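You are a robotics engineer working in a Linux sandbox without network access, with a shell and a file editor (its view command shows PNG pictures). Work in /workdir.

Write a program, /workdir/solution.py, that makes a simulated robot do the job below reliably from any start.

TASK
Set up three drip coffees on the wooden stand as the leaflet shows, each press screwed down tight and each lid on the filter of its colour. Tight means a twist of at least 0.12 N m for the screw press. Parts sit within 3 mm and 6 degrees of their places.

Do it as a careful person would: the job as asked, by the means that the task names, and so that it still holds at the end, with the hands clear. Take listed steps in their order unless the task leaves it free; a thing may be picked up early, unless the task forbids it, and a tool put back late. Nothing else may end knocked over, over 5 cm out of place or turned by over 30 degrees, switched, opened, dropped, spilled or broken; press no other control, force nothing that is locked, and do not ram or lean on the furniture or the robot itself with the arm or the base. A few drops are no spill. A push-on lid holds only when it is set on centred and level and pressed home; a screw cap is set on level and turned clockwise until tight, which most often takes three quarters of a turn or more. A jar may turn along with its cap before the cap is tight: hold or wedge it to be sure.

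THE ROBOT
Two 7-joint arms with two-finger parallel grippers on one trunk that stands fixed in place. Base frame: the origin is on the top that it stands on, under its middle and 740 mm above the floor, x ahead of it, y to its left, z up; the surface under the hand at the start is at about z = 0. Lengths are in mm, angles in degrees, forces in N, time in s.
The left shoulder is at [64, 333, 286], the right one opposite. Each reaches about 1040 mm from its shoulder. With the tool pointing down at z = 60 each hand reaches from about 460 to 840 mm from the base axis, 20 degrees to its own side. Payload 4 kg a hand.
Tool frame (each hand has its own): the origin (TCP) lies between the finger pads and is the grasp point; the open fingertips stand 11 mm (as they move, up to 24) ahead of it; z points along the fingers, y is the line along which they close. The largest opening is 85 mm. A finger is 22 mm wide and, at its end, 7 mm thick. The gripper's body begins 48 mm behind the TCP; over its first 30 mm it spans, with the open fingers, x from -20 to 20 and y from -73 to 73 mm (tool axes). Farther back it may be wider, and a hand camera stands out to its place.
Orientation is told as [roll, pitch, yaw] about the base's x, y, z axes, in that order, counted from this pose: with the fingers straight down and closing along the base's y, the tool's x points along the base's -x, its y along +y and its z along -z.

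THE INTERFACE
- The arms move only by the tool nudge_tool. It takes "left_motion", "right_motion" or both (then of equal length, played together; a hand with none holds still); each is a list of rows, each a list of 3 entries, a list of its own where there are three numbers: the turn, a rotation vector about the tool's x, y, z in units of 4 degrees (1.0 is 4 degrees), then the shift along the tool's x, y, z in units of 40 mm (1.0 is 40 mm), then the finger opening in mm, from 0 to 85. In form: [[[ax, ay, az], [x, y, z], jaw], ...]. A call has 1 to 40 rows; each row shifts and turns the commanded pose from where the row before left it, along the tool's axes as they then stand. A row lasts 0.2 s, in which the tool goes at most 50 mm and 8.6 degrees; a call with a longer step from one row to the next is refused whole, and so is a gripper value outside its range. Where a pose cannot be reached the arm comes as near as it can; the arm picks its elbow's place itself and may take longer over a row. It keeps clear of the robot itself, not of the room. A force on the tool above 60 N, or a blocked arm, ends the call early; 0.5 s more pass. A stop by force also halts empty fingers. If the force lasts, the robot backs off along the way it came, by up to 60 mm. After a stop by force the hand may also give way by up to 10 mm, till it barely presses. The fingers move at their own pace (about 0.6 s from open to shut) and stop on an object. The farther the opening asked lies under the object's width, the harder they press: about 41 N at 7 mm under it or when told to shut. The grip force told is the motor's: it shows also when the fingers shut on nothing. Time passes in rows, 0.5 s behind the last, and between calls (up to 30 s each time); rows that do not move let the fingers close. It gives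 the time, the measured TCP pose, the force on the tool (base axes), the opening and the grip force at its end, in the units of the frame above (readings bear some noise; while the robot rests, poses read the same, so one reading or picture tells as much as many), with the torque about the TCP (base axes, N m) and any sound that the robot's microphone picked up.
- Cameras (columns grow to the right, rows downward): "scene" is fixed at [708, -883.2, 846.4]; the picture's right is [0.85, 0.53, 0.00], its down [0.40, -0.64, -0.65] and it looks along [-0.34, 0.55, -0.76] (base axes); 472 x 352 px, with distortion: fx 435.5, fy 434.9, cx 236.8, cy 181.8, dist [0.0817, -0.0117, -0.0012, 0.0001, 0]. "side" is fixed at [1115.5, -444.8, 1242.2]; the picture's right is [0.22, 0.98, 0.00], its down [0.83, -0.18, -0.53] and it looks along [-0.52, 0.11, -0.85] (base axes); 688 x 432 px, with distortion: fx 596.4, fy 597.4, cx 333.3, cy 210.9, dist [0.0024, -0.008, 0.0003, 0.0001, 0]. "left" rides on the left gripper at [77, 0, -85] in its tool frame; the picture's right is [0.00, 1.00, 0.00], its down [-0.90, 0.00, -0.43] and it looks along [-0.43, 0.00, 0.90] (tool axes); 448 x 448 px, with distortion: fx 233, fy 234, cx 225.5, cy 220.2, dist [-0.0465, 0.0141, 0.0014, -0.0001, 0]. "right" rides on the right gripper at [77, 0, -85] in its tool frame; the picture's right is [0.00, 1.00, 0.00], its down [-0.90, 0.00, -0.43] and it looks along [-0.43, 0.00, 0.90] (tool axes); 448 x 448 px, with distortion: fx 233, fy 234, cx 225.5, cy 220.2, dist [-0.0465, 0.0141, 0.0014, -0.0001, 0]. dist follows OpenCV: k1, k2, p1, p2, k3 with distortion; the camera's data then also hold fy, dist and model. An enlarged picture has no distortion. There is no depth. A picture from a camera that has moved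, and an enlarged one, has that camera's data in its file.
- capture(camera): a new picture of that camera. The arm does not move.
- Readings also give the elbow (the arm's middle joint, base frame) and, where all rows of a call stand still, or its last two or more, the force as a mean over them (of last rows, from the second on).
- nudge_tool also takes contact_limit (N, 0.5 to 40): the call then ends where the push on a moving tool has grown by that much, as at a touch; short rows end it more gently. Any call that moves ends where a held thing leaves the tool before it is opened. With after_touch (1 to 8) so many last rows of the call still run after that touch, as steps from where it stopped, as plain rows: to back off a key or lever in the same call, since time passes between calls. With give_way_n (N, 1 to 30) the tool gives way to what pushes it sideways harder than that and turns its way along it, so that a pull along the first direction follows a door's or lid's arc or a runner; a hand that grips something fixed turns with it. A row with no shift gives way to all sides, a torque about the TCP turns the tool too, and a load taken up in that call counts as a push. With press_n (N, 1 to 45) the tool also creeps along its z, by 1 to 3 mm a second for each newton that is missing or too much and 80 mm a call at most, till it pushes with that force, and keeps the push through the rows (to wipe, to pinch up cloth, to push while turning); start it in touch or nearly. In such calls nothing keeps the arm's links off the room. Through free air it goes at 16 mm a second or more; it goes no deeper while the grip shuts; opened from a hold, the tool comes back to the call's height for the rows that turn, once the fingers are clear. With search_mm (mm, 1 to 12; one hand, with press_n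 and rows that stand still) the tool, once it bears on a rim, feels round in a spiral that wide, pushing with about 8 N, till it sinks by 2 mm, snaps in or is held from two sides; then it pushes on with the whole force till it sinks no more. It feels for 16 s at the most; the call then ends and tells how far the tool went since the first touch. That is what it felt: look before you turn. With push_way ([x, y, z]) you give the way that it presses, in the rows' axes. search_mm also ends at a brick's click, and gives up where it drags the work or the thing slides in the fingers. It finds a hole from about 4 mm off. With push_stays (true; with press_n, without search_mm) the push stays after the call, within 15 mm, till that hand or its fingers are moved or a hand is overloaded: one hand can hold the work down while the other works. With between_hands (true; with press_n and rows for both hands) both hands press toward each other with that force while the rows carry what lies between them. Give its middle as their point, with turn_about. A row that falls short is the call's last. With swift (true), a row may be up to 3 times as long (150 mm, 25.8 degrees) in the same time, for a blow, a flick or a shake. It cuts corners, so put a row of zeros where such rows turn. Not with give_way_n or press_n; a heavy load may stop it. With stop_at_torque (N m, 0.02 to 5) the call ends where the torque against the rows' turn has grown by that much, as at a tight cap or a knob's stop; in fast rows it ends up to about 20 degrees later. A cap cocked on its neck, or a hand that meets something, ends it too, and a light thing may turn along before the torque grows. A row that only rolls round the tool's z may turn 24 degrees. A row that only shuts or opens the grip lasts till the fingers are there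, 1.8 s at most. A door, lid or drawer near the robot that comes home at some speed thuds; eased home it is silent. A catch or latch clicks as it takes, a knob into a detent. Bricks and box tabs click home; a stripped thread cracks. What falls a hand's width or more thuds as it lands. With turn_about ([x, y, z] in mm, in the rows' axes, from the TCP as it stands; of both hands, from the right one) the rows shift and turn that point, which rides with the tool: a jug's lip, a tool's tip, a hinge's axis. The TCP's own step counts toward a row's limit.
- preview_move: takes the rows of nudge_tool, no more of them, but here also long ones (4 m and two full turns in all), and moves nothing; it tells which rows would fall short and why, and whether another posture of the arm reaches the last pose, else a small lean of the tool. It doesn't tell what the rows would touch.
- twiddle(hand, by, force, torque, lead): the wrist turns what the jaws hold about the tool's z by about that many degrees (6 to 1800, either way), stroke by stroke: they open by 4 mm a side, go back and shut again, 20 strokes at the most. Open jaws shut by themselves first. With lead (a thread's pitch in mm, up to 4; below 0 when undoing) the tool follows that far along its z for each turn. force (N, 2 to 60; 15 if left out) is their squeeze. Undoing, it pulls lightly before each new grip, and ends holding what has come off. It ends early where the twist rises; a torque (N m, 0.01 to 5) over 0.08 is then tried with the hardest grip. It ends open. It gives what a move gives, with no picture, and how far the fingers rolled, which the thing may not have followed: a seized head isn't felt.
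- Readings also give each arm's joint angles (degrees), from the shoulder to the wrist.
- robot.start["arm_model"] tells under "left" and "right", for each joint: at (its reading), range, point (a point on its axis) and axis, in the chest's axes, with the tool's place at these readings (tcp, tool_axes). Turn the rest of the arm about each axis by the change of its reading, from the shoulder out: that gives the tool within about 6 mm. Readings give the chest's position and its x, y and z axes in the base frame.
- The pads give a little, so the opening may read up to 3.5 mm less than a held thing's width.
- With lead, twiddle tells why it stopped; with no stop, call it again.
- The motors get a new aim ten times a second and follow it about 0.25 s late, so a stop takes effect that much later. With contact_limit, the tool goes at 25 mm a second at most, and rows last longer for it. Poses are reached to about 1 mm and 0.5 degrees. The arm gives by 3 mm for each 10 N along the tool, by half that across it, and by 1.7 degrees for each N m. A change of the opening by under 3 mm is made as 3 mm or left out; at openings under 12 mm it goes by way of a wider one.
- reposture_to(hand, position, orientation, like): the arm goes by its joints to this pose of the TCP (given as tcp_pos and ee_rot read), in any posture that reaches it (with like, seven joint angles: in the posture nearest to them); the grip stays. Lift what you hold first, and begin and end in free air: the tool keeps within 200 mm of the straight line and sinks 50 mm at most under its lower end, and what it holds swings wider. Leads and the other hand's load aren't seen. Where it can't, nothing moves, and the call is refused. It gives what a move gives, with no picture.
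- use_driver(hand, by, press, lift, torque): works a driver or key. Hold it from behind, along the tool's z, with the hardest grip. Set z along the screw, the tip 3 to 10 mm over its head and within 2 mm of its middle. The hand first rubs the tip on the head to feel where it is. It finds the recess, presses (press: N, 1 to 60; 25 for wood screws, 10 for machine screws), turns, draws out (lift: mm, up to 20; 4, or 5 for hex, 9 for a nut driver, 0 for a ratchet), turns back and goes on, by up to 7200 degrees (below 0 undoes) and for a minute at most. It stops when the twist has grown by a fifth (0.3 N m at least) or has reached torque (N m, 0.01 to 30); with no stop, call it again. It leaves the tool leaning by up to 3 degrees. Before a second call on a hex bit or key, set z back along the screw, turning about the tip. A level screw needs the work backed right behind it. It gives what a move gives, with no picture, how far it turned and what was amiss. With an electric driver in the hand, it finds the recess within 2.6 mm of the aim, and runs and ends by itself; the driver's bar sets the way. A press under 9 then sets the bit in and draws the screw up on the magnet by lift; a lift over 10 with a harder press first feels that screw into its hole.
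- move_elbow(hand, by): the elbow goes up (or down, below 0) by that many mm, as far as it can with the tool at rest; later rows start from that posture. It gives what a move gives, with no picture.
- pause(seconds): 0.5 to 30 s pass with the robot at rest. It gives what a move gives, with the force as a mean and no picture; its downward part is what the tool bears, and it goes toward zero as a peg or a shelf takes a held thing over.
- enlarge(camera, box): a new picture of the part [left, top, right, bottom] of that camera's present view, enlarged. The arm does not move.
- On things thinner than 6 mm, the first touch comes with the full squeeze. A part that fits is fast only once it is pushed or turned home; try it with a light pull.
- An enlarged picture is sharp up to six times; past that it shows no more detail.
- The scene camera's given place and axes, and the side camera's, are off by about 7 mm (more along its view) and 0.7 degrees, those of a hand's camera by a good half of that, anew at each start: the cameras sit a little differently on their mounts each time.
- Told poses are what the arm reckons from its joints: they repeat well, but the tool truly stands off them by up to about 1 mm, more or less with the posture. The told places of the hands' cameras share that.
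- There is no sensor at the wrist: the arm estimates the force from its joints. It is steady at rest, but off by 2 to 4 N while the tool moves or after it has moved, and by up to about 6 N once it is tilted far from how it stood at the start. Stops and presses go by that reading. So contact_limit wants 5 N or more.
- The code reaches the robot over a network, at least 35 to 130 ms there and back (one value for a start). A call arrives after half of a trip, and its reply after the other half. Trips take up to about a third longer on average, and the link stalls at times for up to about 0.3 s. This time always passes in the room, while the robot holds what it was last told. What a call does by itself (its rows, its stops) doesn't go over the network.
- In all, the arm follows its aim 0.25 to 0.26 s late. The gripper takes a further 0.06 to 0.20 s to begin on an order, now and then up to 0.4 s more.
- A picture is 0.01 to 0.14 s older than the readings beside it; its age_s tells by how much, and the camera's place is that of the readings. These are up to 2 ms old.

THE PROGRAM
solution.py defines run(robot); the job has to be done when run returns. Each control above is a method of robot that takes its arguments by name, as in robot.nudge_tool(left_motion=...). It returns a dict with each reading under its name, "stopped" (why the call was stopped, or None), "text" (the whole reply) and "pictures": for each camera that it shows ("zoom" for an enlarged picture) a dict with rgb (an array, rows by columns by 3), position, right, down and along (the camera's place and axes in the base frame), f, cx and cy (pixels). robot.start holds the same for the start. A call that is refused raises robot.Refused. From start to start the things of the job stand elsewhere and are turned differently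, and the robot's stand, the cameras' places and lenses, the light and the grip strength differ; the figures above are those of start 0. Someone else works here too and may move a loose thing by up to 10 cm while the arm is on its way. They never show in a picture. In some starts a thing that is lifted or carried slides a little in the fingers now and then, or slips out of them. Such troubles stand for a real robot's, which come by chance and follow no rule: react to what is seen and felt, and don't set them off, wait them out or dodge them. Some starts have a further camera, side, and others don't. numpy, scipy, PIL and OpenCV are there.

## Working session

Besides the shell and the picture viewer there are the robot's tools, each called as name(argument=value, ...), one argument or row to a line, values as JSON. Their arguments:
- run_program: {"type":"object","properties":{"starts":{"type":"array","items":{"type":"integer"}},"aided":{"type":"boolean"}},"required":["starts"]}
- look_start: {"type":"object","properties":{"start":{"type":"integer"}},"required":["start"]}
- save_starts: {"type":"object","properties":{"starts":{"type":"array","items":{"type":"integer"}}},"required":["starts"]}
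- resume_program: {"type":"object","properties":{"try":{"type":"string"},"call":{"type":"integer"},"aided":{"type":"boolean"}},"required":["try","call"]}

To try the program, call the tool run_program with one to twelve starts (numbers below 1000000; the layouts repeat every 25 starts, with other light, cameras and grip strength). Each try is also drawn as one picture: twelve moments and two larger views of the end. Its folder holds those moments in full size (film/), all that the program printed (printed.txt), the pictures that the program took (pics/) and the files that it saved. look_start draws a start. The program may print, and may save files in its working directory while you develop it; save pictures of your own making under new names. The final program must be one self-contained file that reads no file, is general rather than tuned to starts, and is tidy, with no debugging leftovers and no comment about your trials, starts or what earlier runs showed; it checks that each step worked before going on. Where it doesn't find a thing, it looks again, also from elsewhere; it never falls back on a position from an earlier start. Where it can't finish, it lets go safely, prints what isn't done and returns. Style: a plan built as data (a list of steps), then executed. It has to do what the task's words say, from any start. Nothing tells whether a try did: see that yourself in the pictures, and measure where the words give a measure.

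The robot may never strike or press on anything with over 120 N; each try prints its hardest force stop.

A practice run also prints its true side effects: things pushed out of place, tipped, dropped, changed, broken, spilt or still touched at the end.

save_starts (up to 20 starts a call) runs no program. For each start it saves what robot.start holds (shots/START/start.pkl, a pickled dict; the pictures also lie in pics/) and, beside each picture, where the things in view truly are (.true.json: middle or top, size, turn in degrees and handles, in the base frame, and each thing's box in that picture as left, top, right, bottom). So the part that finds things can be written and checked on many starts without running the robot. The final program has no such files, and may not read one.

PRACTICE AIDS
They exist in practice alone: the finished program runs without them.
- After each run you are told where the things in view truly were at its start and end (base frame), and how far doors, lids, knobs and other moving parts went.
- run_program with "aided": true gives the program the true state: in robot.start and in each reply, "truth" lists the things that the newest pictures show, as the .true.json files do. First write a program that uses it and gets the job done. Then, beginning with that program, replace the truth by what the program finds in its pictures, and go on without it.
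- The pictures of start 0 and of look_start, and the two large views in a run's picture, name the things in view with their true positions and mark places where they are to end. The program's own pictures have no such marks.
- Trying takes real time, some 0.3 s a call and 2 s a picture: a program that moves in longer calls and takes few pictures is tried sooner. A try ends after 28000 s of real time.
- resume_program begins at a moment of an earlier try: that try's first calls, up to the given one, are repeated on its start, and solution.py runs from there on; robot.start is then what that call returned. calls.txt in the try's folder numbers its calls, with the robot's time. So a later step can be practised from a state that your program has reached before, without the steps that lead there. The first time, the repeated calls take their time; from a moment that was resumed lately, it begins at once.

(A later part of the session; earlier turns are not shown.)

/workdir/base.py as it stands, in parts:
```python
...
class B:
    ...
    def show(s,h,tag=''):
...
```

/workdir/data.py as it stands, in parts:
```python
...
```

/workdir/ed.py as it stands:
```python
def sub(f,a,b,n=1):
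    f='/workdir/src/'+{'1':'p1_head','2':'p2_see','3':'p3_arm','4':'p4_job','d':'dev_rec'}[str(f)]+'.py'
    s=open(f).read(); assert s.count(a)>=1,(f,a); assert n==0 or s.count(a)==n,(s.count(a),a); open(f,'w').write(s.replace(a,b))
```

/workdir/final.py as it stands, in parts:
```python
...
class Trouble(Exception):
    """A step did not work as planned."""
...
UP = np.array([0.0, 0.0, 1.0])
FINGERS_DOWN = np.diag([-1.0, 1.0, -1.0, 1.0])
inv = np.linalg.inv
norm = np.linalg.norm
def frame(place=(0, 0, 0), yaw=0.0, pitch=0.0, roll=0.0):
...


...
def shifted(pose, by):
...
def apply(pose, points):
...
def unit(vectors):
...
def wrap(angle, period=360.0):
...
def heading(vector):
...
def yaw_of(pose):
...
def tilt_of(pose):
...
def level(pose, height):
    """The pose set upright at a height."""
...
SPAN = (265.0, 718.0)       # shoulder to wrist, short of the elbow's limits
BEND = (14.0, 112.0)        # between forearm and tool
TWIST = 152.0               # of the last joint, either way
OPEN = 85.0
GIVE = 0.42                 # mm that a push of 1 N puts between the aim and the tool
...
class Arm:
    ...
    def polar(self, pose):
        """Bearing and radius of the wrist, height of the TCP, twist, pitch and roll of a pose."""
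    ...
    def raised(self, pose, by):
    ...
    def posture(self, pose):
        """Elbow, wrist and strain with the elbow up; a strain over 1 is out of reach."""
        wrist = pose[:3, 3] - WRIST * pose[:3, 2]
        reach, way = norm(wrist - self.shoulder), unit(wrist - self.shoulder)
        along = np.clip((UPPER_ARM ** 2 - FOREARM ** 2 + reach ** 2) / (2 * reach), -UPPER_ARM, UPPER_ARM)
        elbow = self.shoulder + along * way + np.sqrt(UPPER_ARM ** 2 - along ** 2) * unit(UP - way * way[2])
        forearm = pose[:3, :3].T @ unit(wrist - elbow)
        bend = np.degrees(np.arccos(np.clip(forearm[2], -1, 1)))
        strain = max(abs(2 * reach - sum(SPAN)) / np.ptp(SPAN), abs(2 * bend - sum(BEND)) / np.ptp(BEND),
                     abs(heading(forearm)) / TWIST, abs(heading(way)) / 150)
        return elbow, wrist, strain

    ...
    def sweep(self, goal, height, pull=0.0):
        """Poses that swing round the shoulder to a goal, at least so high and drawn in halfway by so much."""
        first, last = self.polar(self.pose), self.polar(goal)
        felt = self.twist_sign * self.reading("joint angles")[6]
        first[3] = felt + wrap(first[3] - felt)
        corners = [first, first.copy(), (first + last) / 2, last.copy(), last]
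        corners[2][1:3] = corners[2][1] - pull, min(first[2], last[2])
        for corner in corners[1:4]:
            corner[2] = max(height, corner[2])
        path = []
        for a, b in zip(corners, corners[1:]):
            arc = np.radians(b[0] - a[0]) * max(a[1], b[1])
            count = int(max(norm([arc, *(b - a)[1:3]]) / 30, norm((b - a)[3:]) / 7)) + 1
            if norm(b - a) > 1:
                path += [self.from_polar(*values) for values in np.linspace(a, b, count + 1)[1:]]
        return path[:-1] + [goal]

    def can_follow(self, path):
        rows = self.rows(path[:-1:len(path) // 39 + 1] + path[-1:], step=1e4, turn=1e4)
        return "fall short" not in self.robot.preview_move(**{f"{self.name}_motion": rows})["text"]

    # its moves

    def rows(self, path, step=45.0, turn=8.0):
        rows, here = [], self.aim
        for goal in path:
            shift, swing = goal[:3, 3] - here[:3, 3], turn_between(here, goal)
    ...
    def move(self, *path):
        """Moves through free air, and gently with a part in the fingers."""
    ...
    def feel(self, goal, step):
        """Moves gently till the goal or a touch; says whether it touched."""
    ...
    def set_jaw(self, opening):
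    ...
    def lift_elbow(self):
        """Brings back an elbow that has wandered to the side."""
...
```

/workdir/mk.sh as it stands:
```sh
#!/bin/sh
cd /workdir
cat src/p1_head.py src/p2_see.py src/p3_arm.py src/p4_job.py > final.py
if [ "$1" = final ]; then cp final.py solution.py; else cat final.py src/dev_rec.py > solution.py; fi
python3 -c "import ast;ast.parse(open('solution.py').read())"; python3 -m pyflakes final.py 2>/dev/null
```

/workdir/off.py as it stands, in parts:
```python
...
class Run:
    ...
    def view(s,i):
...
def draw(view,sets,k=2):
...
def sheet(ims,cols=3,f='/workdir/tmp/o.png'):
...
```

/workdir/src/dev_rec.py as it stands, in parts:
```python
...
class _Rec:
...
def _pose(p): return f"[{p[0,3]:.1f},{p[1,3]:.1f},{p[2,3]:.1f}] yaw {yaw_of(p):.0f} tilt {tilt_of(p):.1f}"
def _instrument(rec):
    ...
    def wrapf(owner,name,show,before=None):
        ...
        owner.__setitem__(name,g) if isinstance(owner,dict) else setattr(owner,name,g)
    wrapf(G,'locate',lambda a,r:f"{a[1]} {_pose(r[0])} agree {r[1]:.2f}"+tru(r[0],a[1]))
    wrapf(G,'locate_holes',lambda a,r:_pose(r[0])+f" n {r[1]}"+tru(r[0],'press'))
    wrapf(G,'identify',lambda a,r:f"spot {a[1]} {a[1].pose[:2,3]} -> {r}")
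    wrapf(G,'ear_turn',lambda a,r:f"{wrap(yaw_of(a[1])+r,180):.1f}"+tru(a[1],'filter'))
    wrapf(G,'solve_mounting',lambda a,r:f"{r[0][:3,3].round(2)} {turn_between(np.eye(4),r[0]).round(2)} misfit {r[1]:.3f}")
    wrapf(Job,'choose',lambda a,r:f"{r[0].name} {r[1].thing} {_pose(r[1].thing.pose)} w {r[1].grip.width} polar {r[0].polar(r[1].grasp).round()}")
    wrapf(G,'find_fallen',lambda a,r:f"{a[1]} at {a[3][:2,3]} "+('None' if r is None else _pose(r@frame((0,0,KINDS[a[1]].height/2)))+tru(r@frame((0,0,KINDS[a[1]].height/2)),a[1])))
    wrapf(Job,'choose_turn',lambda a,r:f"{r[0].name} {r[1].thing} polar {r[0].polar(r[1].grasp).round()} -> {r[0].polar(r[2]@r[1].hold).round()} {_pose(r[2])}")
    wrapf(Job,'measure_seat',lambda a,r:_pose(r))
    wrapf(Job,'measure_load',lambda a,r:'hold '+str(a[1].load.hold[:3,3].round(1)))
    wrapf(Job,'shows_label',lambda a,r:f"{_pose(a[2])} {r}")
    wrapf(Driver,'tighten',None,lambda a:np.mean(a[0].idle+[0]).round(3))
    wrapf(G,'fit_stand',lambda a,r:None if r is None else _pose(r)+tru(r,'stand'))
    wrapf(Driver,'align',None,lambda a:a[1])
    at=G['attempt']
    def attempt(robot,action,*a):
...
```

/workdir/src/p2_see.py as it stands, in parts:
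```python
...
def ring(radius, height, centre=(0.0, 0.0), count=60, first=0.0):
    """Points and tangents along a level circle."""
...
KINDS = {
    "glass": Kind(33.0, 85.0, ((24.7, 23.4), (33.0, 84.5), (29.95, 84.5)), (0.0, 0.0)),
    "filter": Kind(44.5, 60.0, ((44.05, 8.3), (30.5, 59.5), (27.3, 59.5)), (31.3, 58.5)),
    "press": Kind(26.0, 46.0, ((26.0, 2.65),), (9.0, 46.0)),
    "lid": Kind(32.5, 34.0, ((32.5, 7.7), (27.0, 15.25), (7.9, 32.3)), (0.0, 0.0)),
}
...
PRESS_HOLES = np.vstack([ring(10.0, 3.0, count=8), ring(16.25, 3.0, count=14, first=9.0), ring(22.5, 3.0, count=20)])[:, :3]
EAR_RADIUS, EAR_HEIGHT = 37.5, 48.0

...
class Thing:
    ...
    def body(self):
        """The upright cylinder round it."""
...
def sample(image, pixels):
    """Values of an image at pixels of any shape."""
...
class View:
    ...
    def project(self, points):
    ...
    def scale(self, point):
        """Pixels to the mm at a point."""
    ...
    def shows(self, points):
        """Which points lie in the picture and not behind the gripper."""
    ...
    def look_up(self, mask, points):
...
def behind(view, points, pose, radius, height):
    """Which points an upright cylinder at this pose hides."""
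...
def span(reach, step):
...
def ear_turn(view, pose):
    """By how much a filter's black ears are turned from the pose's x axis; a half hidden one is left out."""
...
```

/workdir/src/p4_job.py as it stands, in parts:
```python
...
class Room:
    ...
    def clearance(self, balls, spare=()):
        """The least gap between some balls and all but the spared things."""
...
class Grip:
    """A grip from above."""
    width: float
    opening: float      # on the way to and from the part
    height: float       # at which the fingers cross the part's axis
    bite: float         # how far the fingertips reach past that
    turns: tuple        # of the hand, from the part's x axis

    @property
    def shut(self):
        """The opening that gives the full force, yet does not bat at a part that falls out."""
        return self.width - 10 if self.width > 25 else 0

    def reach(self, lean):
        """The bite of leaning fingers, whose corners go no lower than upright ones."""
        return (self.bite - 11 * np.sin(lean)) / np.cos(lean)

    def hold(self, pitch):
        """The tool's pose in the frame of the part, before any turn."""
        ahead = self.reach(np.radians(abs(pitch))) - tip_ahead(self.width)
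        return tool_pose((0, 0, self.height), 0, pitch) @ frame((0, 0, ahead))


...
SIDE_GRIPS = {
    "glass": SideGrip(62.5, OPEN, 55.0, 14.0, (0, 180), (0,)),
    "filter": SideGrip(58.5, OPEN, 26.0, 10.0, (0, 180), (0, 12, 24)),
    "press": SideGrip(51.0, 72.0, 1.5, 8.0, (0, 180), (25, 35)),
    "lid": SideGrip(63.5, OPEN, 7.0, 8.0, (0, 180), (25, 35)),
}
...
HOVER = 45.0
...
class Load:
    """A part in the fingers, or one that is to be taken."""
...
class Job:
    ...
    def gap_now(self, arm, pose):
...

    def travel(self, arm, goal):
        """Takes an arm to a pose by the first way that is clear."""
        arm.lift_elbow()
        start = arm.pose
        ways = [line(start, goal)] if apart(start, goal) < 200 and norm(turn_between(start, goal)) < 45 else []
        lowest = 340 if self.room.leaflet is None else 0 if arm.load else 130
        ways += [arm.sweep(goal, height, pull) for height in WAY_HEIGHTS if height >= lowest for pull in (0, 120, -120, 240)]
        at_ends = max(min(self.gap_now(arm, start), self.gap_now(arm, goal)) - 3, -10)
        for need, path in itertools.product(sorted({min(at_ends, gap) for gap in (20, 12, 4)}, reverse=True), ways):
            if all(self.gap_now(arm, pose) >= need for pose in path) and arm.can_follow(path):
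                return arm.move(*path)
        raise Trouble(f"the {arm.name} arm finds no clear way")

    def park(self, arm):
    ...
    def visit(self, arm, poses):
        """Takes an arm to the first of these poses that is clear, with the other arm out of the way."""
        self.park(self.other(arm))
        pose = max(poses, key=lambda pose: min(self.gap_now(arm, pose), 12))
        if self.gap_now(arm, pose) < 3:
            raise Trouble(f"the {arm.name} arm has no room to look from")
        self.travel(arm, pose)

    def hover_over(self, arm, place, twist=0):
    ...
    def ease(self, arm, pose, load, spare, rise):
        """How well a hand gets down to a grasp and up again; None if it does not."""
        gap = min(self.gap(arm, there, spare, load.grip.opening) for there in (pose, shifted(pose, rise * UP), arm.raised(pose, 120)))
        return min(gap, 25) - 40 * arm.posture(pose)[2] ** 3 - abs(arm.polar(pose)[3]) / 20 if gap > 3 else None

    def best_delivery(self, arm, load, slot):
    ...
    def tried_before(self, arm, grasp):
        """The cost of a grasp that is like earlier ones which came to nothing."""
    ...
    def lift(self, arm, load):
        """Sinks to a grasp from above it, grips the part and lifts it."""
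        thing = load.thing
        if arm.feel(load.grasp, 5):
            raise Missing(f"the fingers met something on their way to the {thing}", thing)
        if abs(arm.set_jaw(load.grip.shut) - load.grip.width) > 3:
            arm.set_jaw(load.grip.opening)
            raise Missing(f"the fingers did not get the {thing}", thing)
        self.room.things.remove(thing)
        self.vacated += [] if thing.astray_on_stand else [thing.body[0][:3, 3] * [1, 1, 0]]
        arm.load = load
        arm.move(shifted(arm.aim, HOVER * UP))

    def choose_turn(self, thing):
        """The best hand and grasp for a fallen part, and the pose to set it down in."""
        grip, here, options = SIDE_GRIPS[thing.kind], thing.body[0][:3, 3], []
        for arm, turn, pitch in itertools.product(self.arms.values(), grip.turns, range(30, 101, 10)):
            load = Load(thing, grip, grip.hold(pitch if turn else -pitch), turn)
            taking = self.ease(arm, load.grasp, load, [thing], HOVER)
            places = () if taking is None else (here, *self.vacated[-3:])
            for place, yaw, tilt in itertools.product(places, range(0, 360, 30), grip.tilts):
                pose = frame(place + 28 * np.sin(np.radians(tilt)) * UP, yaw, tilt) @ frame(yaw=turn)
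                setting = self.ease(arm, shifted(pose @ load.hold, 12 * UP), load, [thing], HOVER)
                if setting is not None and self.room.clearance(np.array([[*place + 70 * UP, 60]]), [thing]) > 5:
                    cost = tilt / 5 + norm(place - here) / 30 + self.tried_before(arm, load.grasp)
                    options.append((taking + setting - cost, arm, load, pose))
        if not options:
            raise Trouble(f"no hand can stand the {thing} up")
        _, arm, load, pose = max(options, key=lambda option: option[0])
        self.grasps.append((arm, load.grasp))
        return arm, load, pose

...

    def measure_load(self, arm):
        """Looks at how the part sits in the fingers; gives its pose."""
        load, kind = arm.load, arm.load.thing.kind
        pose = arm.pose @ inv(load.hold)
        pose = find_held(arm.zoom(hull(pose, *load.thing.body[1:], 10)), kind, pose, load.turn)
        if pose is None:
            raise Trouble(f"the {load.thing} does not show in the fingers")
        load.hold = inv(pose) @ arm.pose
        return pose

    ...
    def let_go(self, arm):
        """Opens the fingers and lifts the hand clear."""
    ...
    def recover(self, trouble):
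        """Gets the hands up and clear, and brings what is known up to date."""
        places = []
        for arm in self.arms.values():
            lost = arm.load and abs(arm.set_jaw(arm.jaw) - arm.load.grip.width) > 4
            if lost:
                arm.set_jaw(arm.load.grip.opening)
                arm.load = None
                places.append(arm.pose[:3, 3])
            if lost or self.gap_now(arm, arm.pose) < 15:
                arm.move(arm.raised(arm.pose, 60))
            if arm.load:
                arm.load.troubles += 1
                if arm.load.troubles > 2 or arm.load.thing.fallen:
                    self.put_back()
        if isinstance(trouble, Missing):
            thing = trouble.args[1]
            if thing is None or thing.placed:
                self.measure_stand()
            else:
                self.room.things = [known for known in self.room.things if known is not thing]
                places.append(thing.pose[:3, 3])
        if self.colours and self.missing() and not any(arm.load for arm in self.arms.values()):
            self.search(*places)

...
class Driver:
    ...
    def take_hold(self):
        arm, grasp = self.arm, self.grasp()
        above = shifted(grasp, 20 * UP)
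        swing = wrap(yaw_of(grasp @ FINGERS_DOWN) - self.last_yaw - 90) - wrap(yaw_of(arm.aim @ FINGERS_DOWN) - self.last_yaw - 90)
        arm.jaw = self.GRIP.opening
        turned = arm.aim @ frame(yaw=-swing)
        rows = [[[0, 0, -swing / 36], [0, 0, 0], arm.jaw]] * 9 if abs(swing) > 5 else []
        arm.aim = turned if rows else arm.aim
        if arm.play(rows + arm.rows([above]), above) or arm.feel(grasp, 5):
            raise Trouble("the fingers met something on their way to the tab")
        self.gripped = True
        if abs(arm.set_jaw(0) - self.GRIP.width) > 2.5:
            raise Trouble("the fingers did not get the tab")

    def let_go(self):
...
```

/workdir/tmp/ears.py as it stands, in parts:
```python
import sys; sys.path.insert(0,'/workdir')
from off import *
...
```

```bash
cd /workdir && cat tmp/ears.py | head -30; python3 - <<'E'
import sys; sys.path.insert(0,'/workdir')
from off import *
v=Run('026_start2').view(139)
pose=frame((232,-365.5,0.9))
pts=apply(pose, np.vstack([ring(radius, EAR_HEIGHT, count=120)[:, :3] for radius in EAR_RADIUS + span(3, 3)]))
a=draw(v,[(pts,(0,0,255))],1)
m=np.dstack([v.masks['black']*255]*3).astype(np.uint8)
sheet([a,m],2)
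points = apply(pose, np.vstack([ring(radius, EAR_HEIGHT, count=360)[:, :3] for radius in EAR_RADIUS + span(3, 1.5)]))
shown = (v.shows(points) & ~behind(v, points, pose, *KINDS["filter"].core)).reshape(-1, 360)
dark, shown = (shown * v.look_up("black", points).reshape(-1, 360)).mean(axis=0), shown.mean(axis=0)
print([(i,round(float(d),1),float(shown[i])) for i,d in enumerate(dark) if d>0.05])
print(shown[280:310])
E
```

```text
import sys; sys.path.insert(0,'/workdir')
from off import *
import final as F
cases=[]
for d in sys.argv[1:]:
  R=Run(d)
  for i in R.zooms():
    v=R.view(i)
    for t in v.truth:
        if kind_of(t['name'])!='filter' or t['foot_top_z'][0] not in(88,89,0): continue
        P=level(true_pose(t),89 if t['foot_top_z'][0] else 0)
        if norm(v.project(apply(P,[0,0,30]))-224)>60 or v.scale(P[:3,3])<2 or abs(v.opening-60)<3: continue
        p,a=locate(v,'filter',grid_of_poses(P,span(3,1),span(3,1)),STANDING)
        cases.append((v,p,a,t['yaw'],v.held and apart(P,v.tool)<8))
print(len(cases),'agree when gripped',np.percentile([c[2] for c in cases if c[4]],[0,10,50]).round(2))
for H in(47,47.5,48,48.5):
    F.EAR_HEIGHT=H; e=[]
    for v,p,a,y,g in cases:
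        try: e.append(wrap(yaw_of(p)+ear_turn(v,p)-y,180))
        except Trouble: e.append(99)
    e=np.array(e); g=np.array([c[4] for c in cases])
    print(H,'grip',np.percentile(abs(e[g]),[50,90,100]).round(1),'free',np.percentile(abs(e[~g]),[50,90,100]).round(1))
    if H==47.5: worst=np.argsort(-abs(e))[:6]; print(e[worst].round(1)); sheet([draw(cases[k][0],[(apply(cases[k][1],ring(37.5,H,count=120)[:,:3])[cases[k][0].shows(apply(cases[k][1],ring(37.5,H,count=120)[:,:3]))],(0,0,255))],1) for k in worst])
[(105, 0.2, 1.0), (106, 0.8, 1.0), (107, 1.0, 1.0), (108, 1.0, 1.0), (109, 1.0, 1.0), (110, 0.2, 1.0), (120, 0.6, 1.0), (121, 0.9, 1.0), (122, 0.3, 1.0), (285, 0.5, 0.8), (286, 0.8, 0.8), (287, 0.8, 0.8), (288, 1.0, 1.0), (289, 1.0, 1.0), (290, 1.0, 1.0), (291, 1.0, 1.0), (292, 1.0, 1.0), (293, 1.0, 1.0), (294, 1.0, 1.0), (295, 1.0, 1.0), (296, 1.0, 1.0), (297, 1.0, 1.0), (298, 1.0, 1.0), (299, 1.0, 1.0), (300, 1.0, 1.0), (301, 1.0, 1.0), (302, 1.0, 1.0), (303, 0.9, 1.0), (304, 0.5, 1.0)]
[0.8 0.8 0.8 0.8 0.8 0.8 0.8 0.8 1.  1.  1.  1.  1.  1.  1.  1.  1.  1.
 1.  1.  1.  1.  1.  1.  1.  1.  1.  1.  1.  1. ]
```

View /workdir/tmp/o.png

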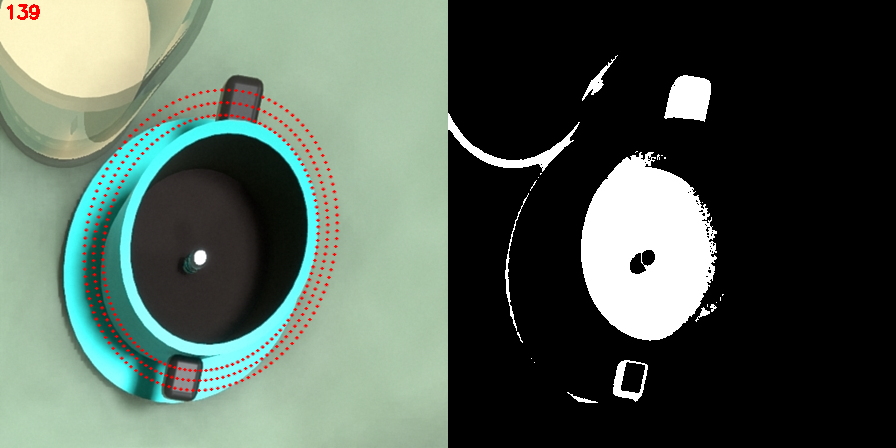

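```bash
cd /workdir && python3 tmp/ears.py 024_start0 024_start4 024_start5 024_start7 024_start11 2>&1 | tail -6; python3 - <<'E'
from ed import sub
sub(2,'''    """By how much a filter's black ears are turned from the pose's x axis; a half hidden one is left out."""
''','''    """By how much a filter's black ears are turned from the pose's x axis; None if they do not show."""
    glint = np.ones([2 * int(4 * view.scale(pose[:3, 3])) + 1] * 2)
    black = cv2.morphologyEx(view.masks["black"], cv2.MORPH_CLOSE, glint)
''')
sub(2,'(shown * view.look_up("black", points).reshape(-1, 360))','(shown * sample(black, view.project(points)).reshape(-1, 360))')
sub(2,'''    if weights.sum() < 7:
        raise Trouble("the filter's ears do not show")
    return wrap(peak + weights @ wrap(np.arange(360) - peak, 180) / weights.sum(), 180)
''','''    if weights.sum() < 7:
        return None
    return wrap(peak + weights @ wrap(np.arange(360) - peak, 180) / weights.sum(), 180)
''')
sub(2,'''        return pose @ frame(yaw=ear_turn(view, pose))
''','''        turn = ear_turn(view, pose)
        return None if turn is None else pose @ frame(yaw=turn)
''')
sub('d','''f"{wrap(yaw_of(a[1])+r,180):.1f}"+''','''f"{wrap(yaw_of(a[1])+(np.nan if r is None else r),180):.1f}"+''')
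E
./mk.sh; sed -i 's/except Trouble/except TypeError/' tmp/ears.py;  python3 tmp/ears.py 024_start0 024_start4 024_start5 024_start7 024_start11 2>&1 | tail -6
```

```text
233 agree when gripped [0.9  0.93 0.97]
47 grip [0.5 1.5 2.4] free [ 0.4  1.  99. ]
47.5 grip [0.7 1.4 2.1] free [ 0.4  1.  99. ]
[99.   2.6  2.5  2.4  2.1  2.1]
48 grip [0.6 1.5 2.6] free [0.3 1.  2.8]
48.5 grip [0.6 1.9 3. ] free [0.3 1.1 2.1]
233 agree when gripped [0.9  0.93 0.97]
47 grip [0.4 1.3 3.3] free [0.4 1.1 3. ]
47.5 grip [0.4 1.1 3.6] free [0.3 1.  3.1]
[ 3.6 -3.1  2.   1.9 -1.8  1.8]
48 grip [0.5 1.3 4. ] free [0.3 1.1 3.1]
48.5 grip [0.5 1.5 4.2] free [0.4 1.1 3.2]
```

```bash
cd /workdir && python3 - <<'E'
from ed import sub
sub(2,'''    glint = np.ones([2 * int(4 * view.scale(pose[:3, 3])) + 1] * 2)
    black = cv2.morphologyEx(view.masks["black"], cv2.MORPH_CLOSE, glint)
''','''    black = closed(view.masks["black"], 4 * view.scale(pose[:3, 3]))        # their tops may glint
''')
sub(2,'''    light, size = view.lab[..., 0], 2 * int(1.3 * scale) + 3
    filled = cv2.morphologyEx(light, cv2.MORPH_CLOSE, cv2.getStructuringElement(cv2.MORPH_ELLIPSE, (size, size)))
''','''    light = view.lab[..., 0]
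    filled = closed(light, 1.3 * scale + 1)
''')
sub(2,'''def colour_masks(rgb):''','''def closed(image, radius):
    """The image with its dark spots up to this radius filled in."""
    return cv2.morphologyEx(image, cv2.MORPH_CLOSE, cv2.getStructuringElement(cv2.MORPH_ELLIPSE, (2 * int(radius) + 1,) * 2))


def colour_masks(rgb):''')
E
./mk.sh;  python3 tmp/ears.py 024_start0 024_start4 024_start5 024_start7 024_start11 2>&1 | tail -6; python3 - <<'E'
import sys; sys.path.insert(0,'/workdir')
from off import *
v=Run('026_start2').view(139)
print(ear_turn(v,frame((232,-365.5,0.9))))
E
```

```text
233 agree when gripped [0.9  0.93 0.97]
47 grip [0.5 1.2 3. ] free [0.4 1.  2.2]
47.5 grip [0.6 1.2 3.3] free [0.3 0.9 2.3]
[ 3.3 -2.3 -1.5 -1.5  1.4  1.3]
48 grip [0.5 1.5 3.8] free [0.3 0.9 2.4]
48.5 grip [0.5 1.8 3.9] free [0.4 1.1 2.5]
-66.45072823355133
```

```bash
cd /workdir && python3 - <<'E'
from ed import sub
sub(2,'EAR_RADIUS, EAR_HEIGHT = 37.5, 48.0','EAR_RADIUS, EAR_HEIGHT = 37.5, 47.5')
sub(3,'''TWIST = 152.0               # of the last joint, either way
''','''ROLL, TWIST = 100.0, 152.0  # of the forearm and of the last joint, either way
''')
sub(3,'''        bend = np.degrees(np.arccos(np.clip(forearm[2], -1, 1)))
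        strain = max(abs(2 * reach - sum(SPAN)) / np.ptp(SPAN), abs(2 * bend - sum(BEND)) / np.ptp(BEND),
                     abs(heading(forearm)) / TWIST, abs(heading(way)) / 150)
''','''        hinge = pose[:3, :3].T @ unit(np.cross(UP, way))
        bend = np.degrees(np.arccos(np.clip(forearm[2], -1, 1)))
        roll = heading([np.cross(hinge, forearm)[2], hinge[2]])
        strain = max(abs(2 * reach - sum(SPAN)) / np.ptp(SPAN), abs(2 * bend - sum(BEND)) / np.ptp(BEND),
                     abs(roll) / ROLL, abs(heading(forearm)) / TWIST, abs(heading(way)) / 150)
''')
sub(4,'''    turns: tuple        # of the hand, from the part's x axis

    @property''','''    turns: tuple        # of the hand, from the part's x axis

    def fits(self, width):
        return abs(width - self.width) < 3.5

    @property''')
sub(4,'''    def reach(self, lean):
        return self.bite
''','''    def fits(self, width):
        return -3.5 < width - self.width < 16       # a filter's ear may lie under a finger

    def reach(self, lean):
        return self.bite
''')
sub(4,'if abs(arm.set_jaw(load.grip.shut) - load.grip.width) > 3:','if not load.grip.fits(arm.set_jaw(load.grip.shut)):')
sub(4,'lost = arm.load and abs(arm.set_jaw(arm.jaw) - arm.load.grip.width) > 4','lost = arm.load and not arm.load.grip.fits(arm.set_jaw(arm.jaw))')
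sub(4,'if abs(arm.set_jaw(0) - self.GRIP.width) > 2.5:','if not self.GRIP.fits(arm.set_jaw(0)):')
sub(4,'''    def travel(self, arm, goal):
        """Takes an arm to a pose by the first way that is clear."""
        arm.lift_elbow()
        start = arm.pose
''','''    def find_way(self, arm, goal):
        """The first way to a pose that is clear, or None."""
        start = arm.pose
''')
sub(4,'''                return arm.move(*path)
        raise Trouble(f"the {arm.name} arm finds no clear way")
''','''                return path
        return None

    def travel(self, arm, *goals):
        """Takes an arm to the first of these poses that a clear way leads to."""
        arm.lift_elbow()
        path = next(filter(None, (self.find_way(arm, goal) for goal in goals)), None)
        if path is None:
            raise Trouble(f"the {arm.name} arm finds no clear way")
        arm.move(*path)
''')
sub(4,'''        pose = max(poses, key=lambda pose: min(self.gap_now(arm, pose), 12))
        if self.gap_now(arm, pose) < 3:
            raise Trouble(f"the {arm.name} arm has no room to look from")
        self.travel(arm, pose)
''','''        poses = sorted(poses, key=lambda pose: -min(self.gap_now(arm, pose), 12))
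        self.travel(arm, *(pose for pose in poses[:4] if self.gap_now(arm, pose) > 3))
''')
sub(4,'''        gap = min(self.gap(arm, there, spare, load.grip.opening) for there in (pose, shifted(pose, rise * UP), arm.raised(pose, 120)))
        return min(gap, 25) - 40 * arm.posture(pose)[2] ** 3 - abs(arm.polar(pose)[3]) / 20 if gap > 3 else None
''','''        strain = arm.posture(pose)[2]
        if strain > 1 or tilt_of(pose @ FINGERS_DOWN) > 75:
            return None
        poses = pose, shifted(pose, rise * UP), arm.raised(pose, 120)
        gap = min(self.gap(arm, there, spare, load.grip.opening) for there in poses)
        return min(gap, 25) - 40 * strain ** 3 - abs(arm.polar(pose)[3]) / 20 if gap > 3 else None
''')
s=open('src/p4_job.py').read()
a=s.index('    def choose_turn(self, thing):'); b=s.index('    def measure_load(self, arm):')
s=s[:a]+'''    def footings(self, arm, load):
        """The ease and the hand's pose of each way to set a fallen part on its foot, the best first."""
        here, options = load.thing.body[0][:3, 3], []
        places = [place for place in (here, *self.vacated[-4:])
                  if self.room.clearance(np.array([[*place + 70 * UP, 60]]), [load.thing]) > 5]
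        for place, yaw, tilt in itertools.product(places, range(0, 360, 30), load.grip.tilts):
            pose = frame(place + 28 * np.sin(np.radians(tilt)) * UP, yaw, tilt) @ frame(yaw=load.turn) @ load.hold
            ease = self.ease(arm, shifted(pose, 12 * UP), load, [load.thing], HOVER)
            if ease is not None:
                options.append((ease - tilt / 5 - norm(place - here) / 30, pose))
        return sorted(options, key=lambda option: -option[0])

    def choose_side_grasp(self, thing):
        """The best hand and grasp for a fallen part, and the poses to set it down in."""
        grip, options = SIDE_GRIPS[thing.kind], []
        for arm, turn, pitch in itertools.product(self.arms.values(), grip.turns, range(35, 101, 10)):
            load = Load(thing, grip, grip.hold(pitch if turn else -pitch), turn)
            ease = self.ease(arm, load.grasp, load, [thing], HOVER)
            footings = ease is not None and self.footings(arm, load)
            if footings:
                options.append((ease + footings[0][0] - self.tried_before(arm, load.grasp), arm, load, footings))
        if not options:
            raise Trouble(f"no hand can stand the {thing} up")
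        _, arm, load, footings = max(options, key=lambda option: option[0])
        self.grasps.append((arm, load.grasp))
        return arm, load, [pose for _, pose in footings]

    def stand_up(self, thing):
        """Takes a fallen part across its axis, turns it in the air and sets it on its foot."""
        arm, load, footings = self.choose_side_grasp(thing)
        arm.jaw = load.grip.opening
        self.visit(arm, [shifted(load.grasp, (HOVER + rise) * UP) for rise in (20, 50, 80)])
        self.lift(arm, load)
        self.travel(arm, *(shifted(pose, 30 * UP) for pose in footings[:8]))
        arm.feel(shifted(arm.aim, -38 * UP), 3)
        thing.pose = level(arm.pose @ inv(load.hold), 0)
        self.let_go(arm)

'''+s[b:]
open('src/p4_job.py','w').write(s)
sub('d','''wrapf(Job,'choose_turn',lambda a,r:f"{r[0].name} {r[1].thing} polar {r[0].polar(r[1].grasp).round()} -> {r[0].polar(r[2]@r[1].hold).round()} {_pose(r[2])}")''','''wrapf(Job,'choose_side_grasp',lambda a,r:f"{r[0].name} {r[1].thing} polar {r[0].polar(r[1].grasp).round()} -> {r[0].polar(r[2][0]).round()} {_pose(r[2][0]@inv(r[1].hold))} of {len(r[2])}")''')
E
./mk.sh; cat tmp/why.py | head -30; cat replay.py
```

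```text
import sys; sys.path.insert(0,'/workdir')
from replay import *
np.set_printoptions(precision=0,suppress=True,linewidth=200)
def parts(job,arm,pose):
    opening = arm.load.grip.width if arm.load else arm.jaw
    other=job.other(arm); load=arm.load
    hand = F.moved_balls(pose, np.vstack([F.hand_balls(opening), load.balls]) if load else F.hand_balls(opening))
    links=arm.links(pose); balls=np.vstack([hand,links])
    return dict(strain=round(arm.posture(pose)[2],2),room_h=round(job.room.clearance(hand)),room_l=round(job.room.clearance(links)),mast=round(F.gap_between(balls,F.MAST)-10),other=round(F.gap_between(balls,other.balls(other.pose))-10),col=round(F.gap_between(hand,arm.column())-10))
if __name__=='__main__':
    job,tr=replay(sys.argv[1],9999,sys.argv[2] if len(sys.argv)>2 else 'no clear way')
    fr=frames(tr); print(list(fr))
    L=fr['travel']; arm=L['arm']; print(arm.name,arm.polar(arm.pose),arm.polar(L['goal']),L['at_ends'], 'other',job.other(arm).pose[:3,3])
    print('start',parts(job,arm,arm.pose)); print('goal',parts(job,arm,L['goal']))
    for path in L['ways']:
        g=[job.gap_now(arm,p) for p in path]; i=int(np.argmin(g))
        print(len(path),i,round(g[i],1),arm.polar(path[i]),parts(job,arm,path[i]))
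"""replays a logged run through final.py; returns the Job as it stands when call `upto` is asked for or the step `until` begins"""
import sys; sys.path.insert(0,'/workdir')
import final as F, numpy as np
from data import loadlog
class Done(BaseException): pass
class Mock:
    class Refused(Exception): pass
    def __init__(s,L,upto): s.L=L; s.start=L[0][2]; s.n=0; s.upto=upto
    def __getattr__(s,name):
        def f(**kw):
            if s.n>=s.upto: raise Done(name)
            if s.L[s.n+1][0]!=name: print('diverged at',s.n+1,name,s.L[s.n+1][0]); raise Done(name)
            s.n+=1; return s.L[s.n][2]
        return f
def replay(d,upto,stop_at_trouble=None):
    m=Mock(loadlog('/workdir/runs/'+d),upto); box={}
    at=F.attempt
    def attempt(robot,action,*a):
        if a and isinstance(a[0],F.Job): box['job']=a[0]
        r=at(robot,action,*a)
        if r and stop_at_trouble and stop_at_trouble in r.args[0]: box['trouble']=r; raise Done('trouble')
        return r
    F.attempt=attempt
    try: F.run(m)
    except Done as e: print('stopped at',m.n,e)
    finally: F.attempt=at
    return box['job'],box.get('trouble')
def frames(tr):
    tb=tr.__traceback__; out={}
    while tb: out[tb.tb_frame.f_code.co_name]=tb.tb_frame.f_locals; tb=tb.tb_next
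    return out
```

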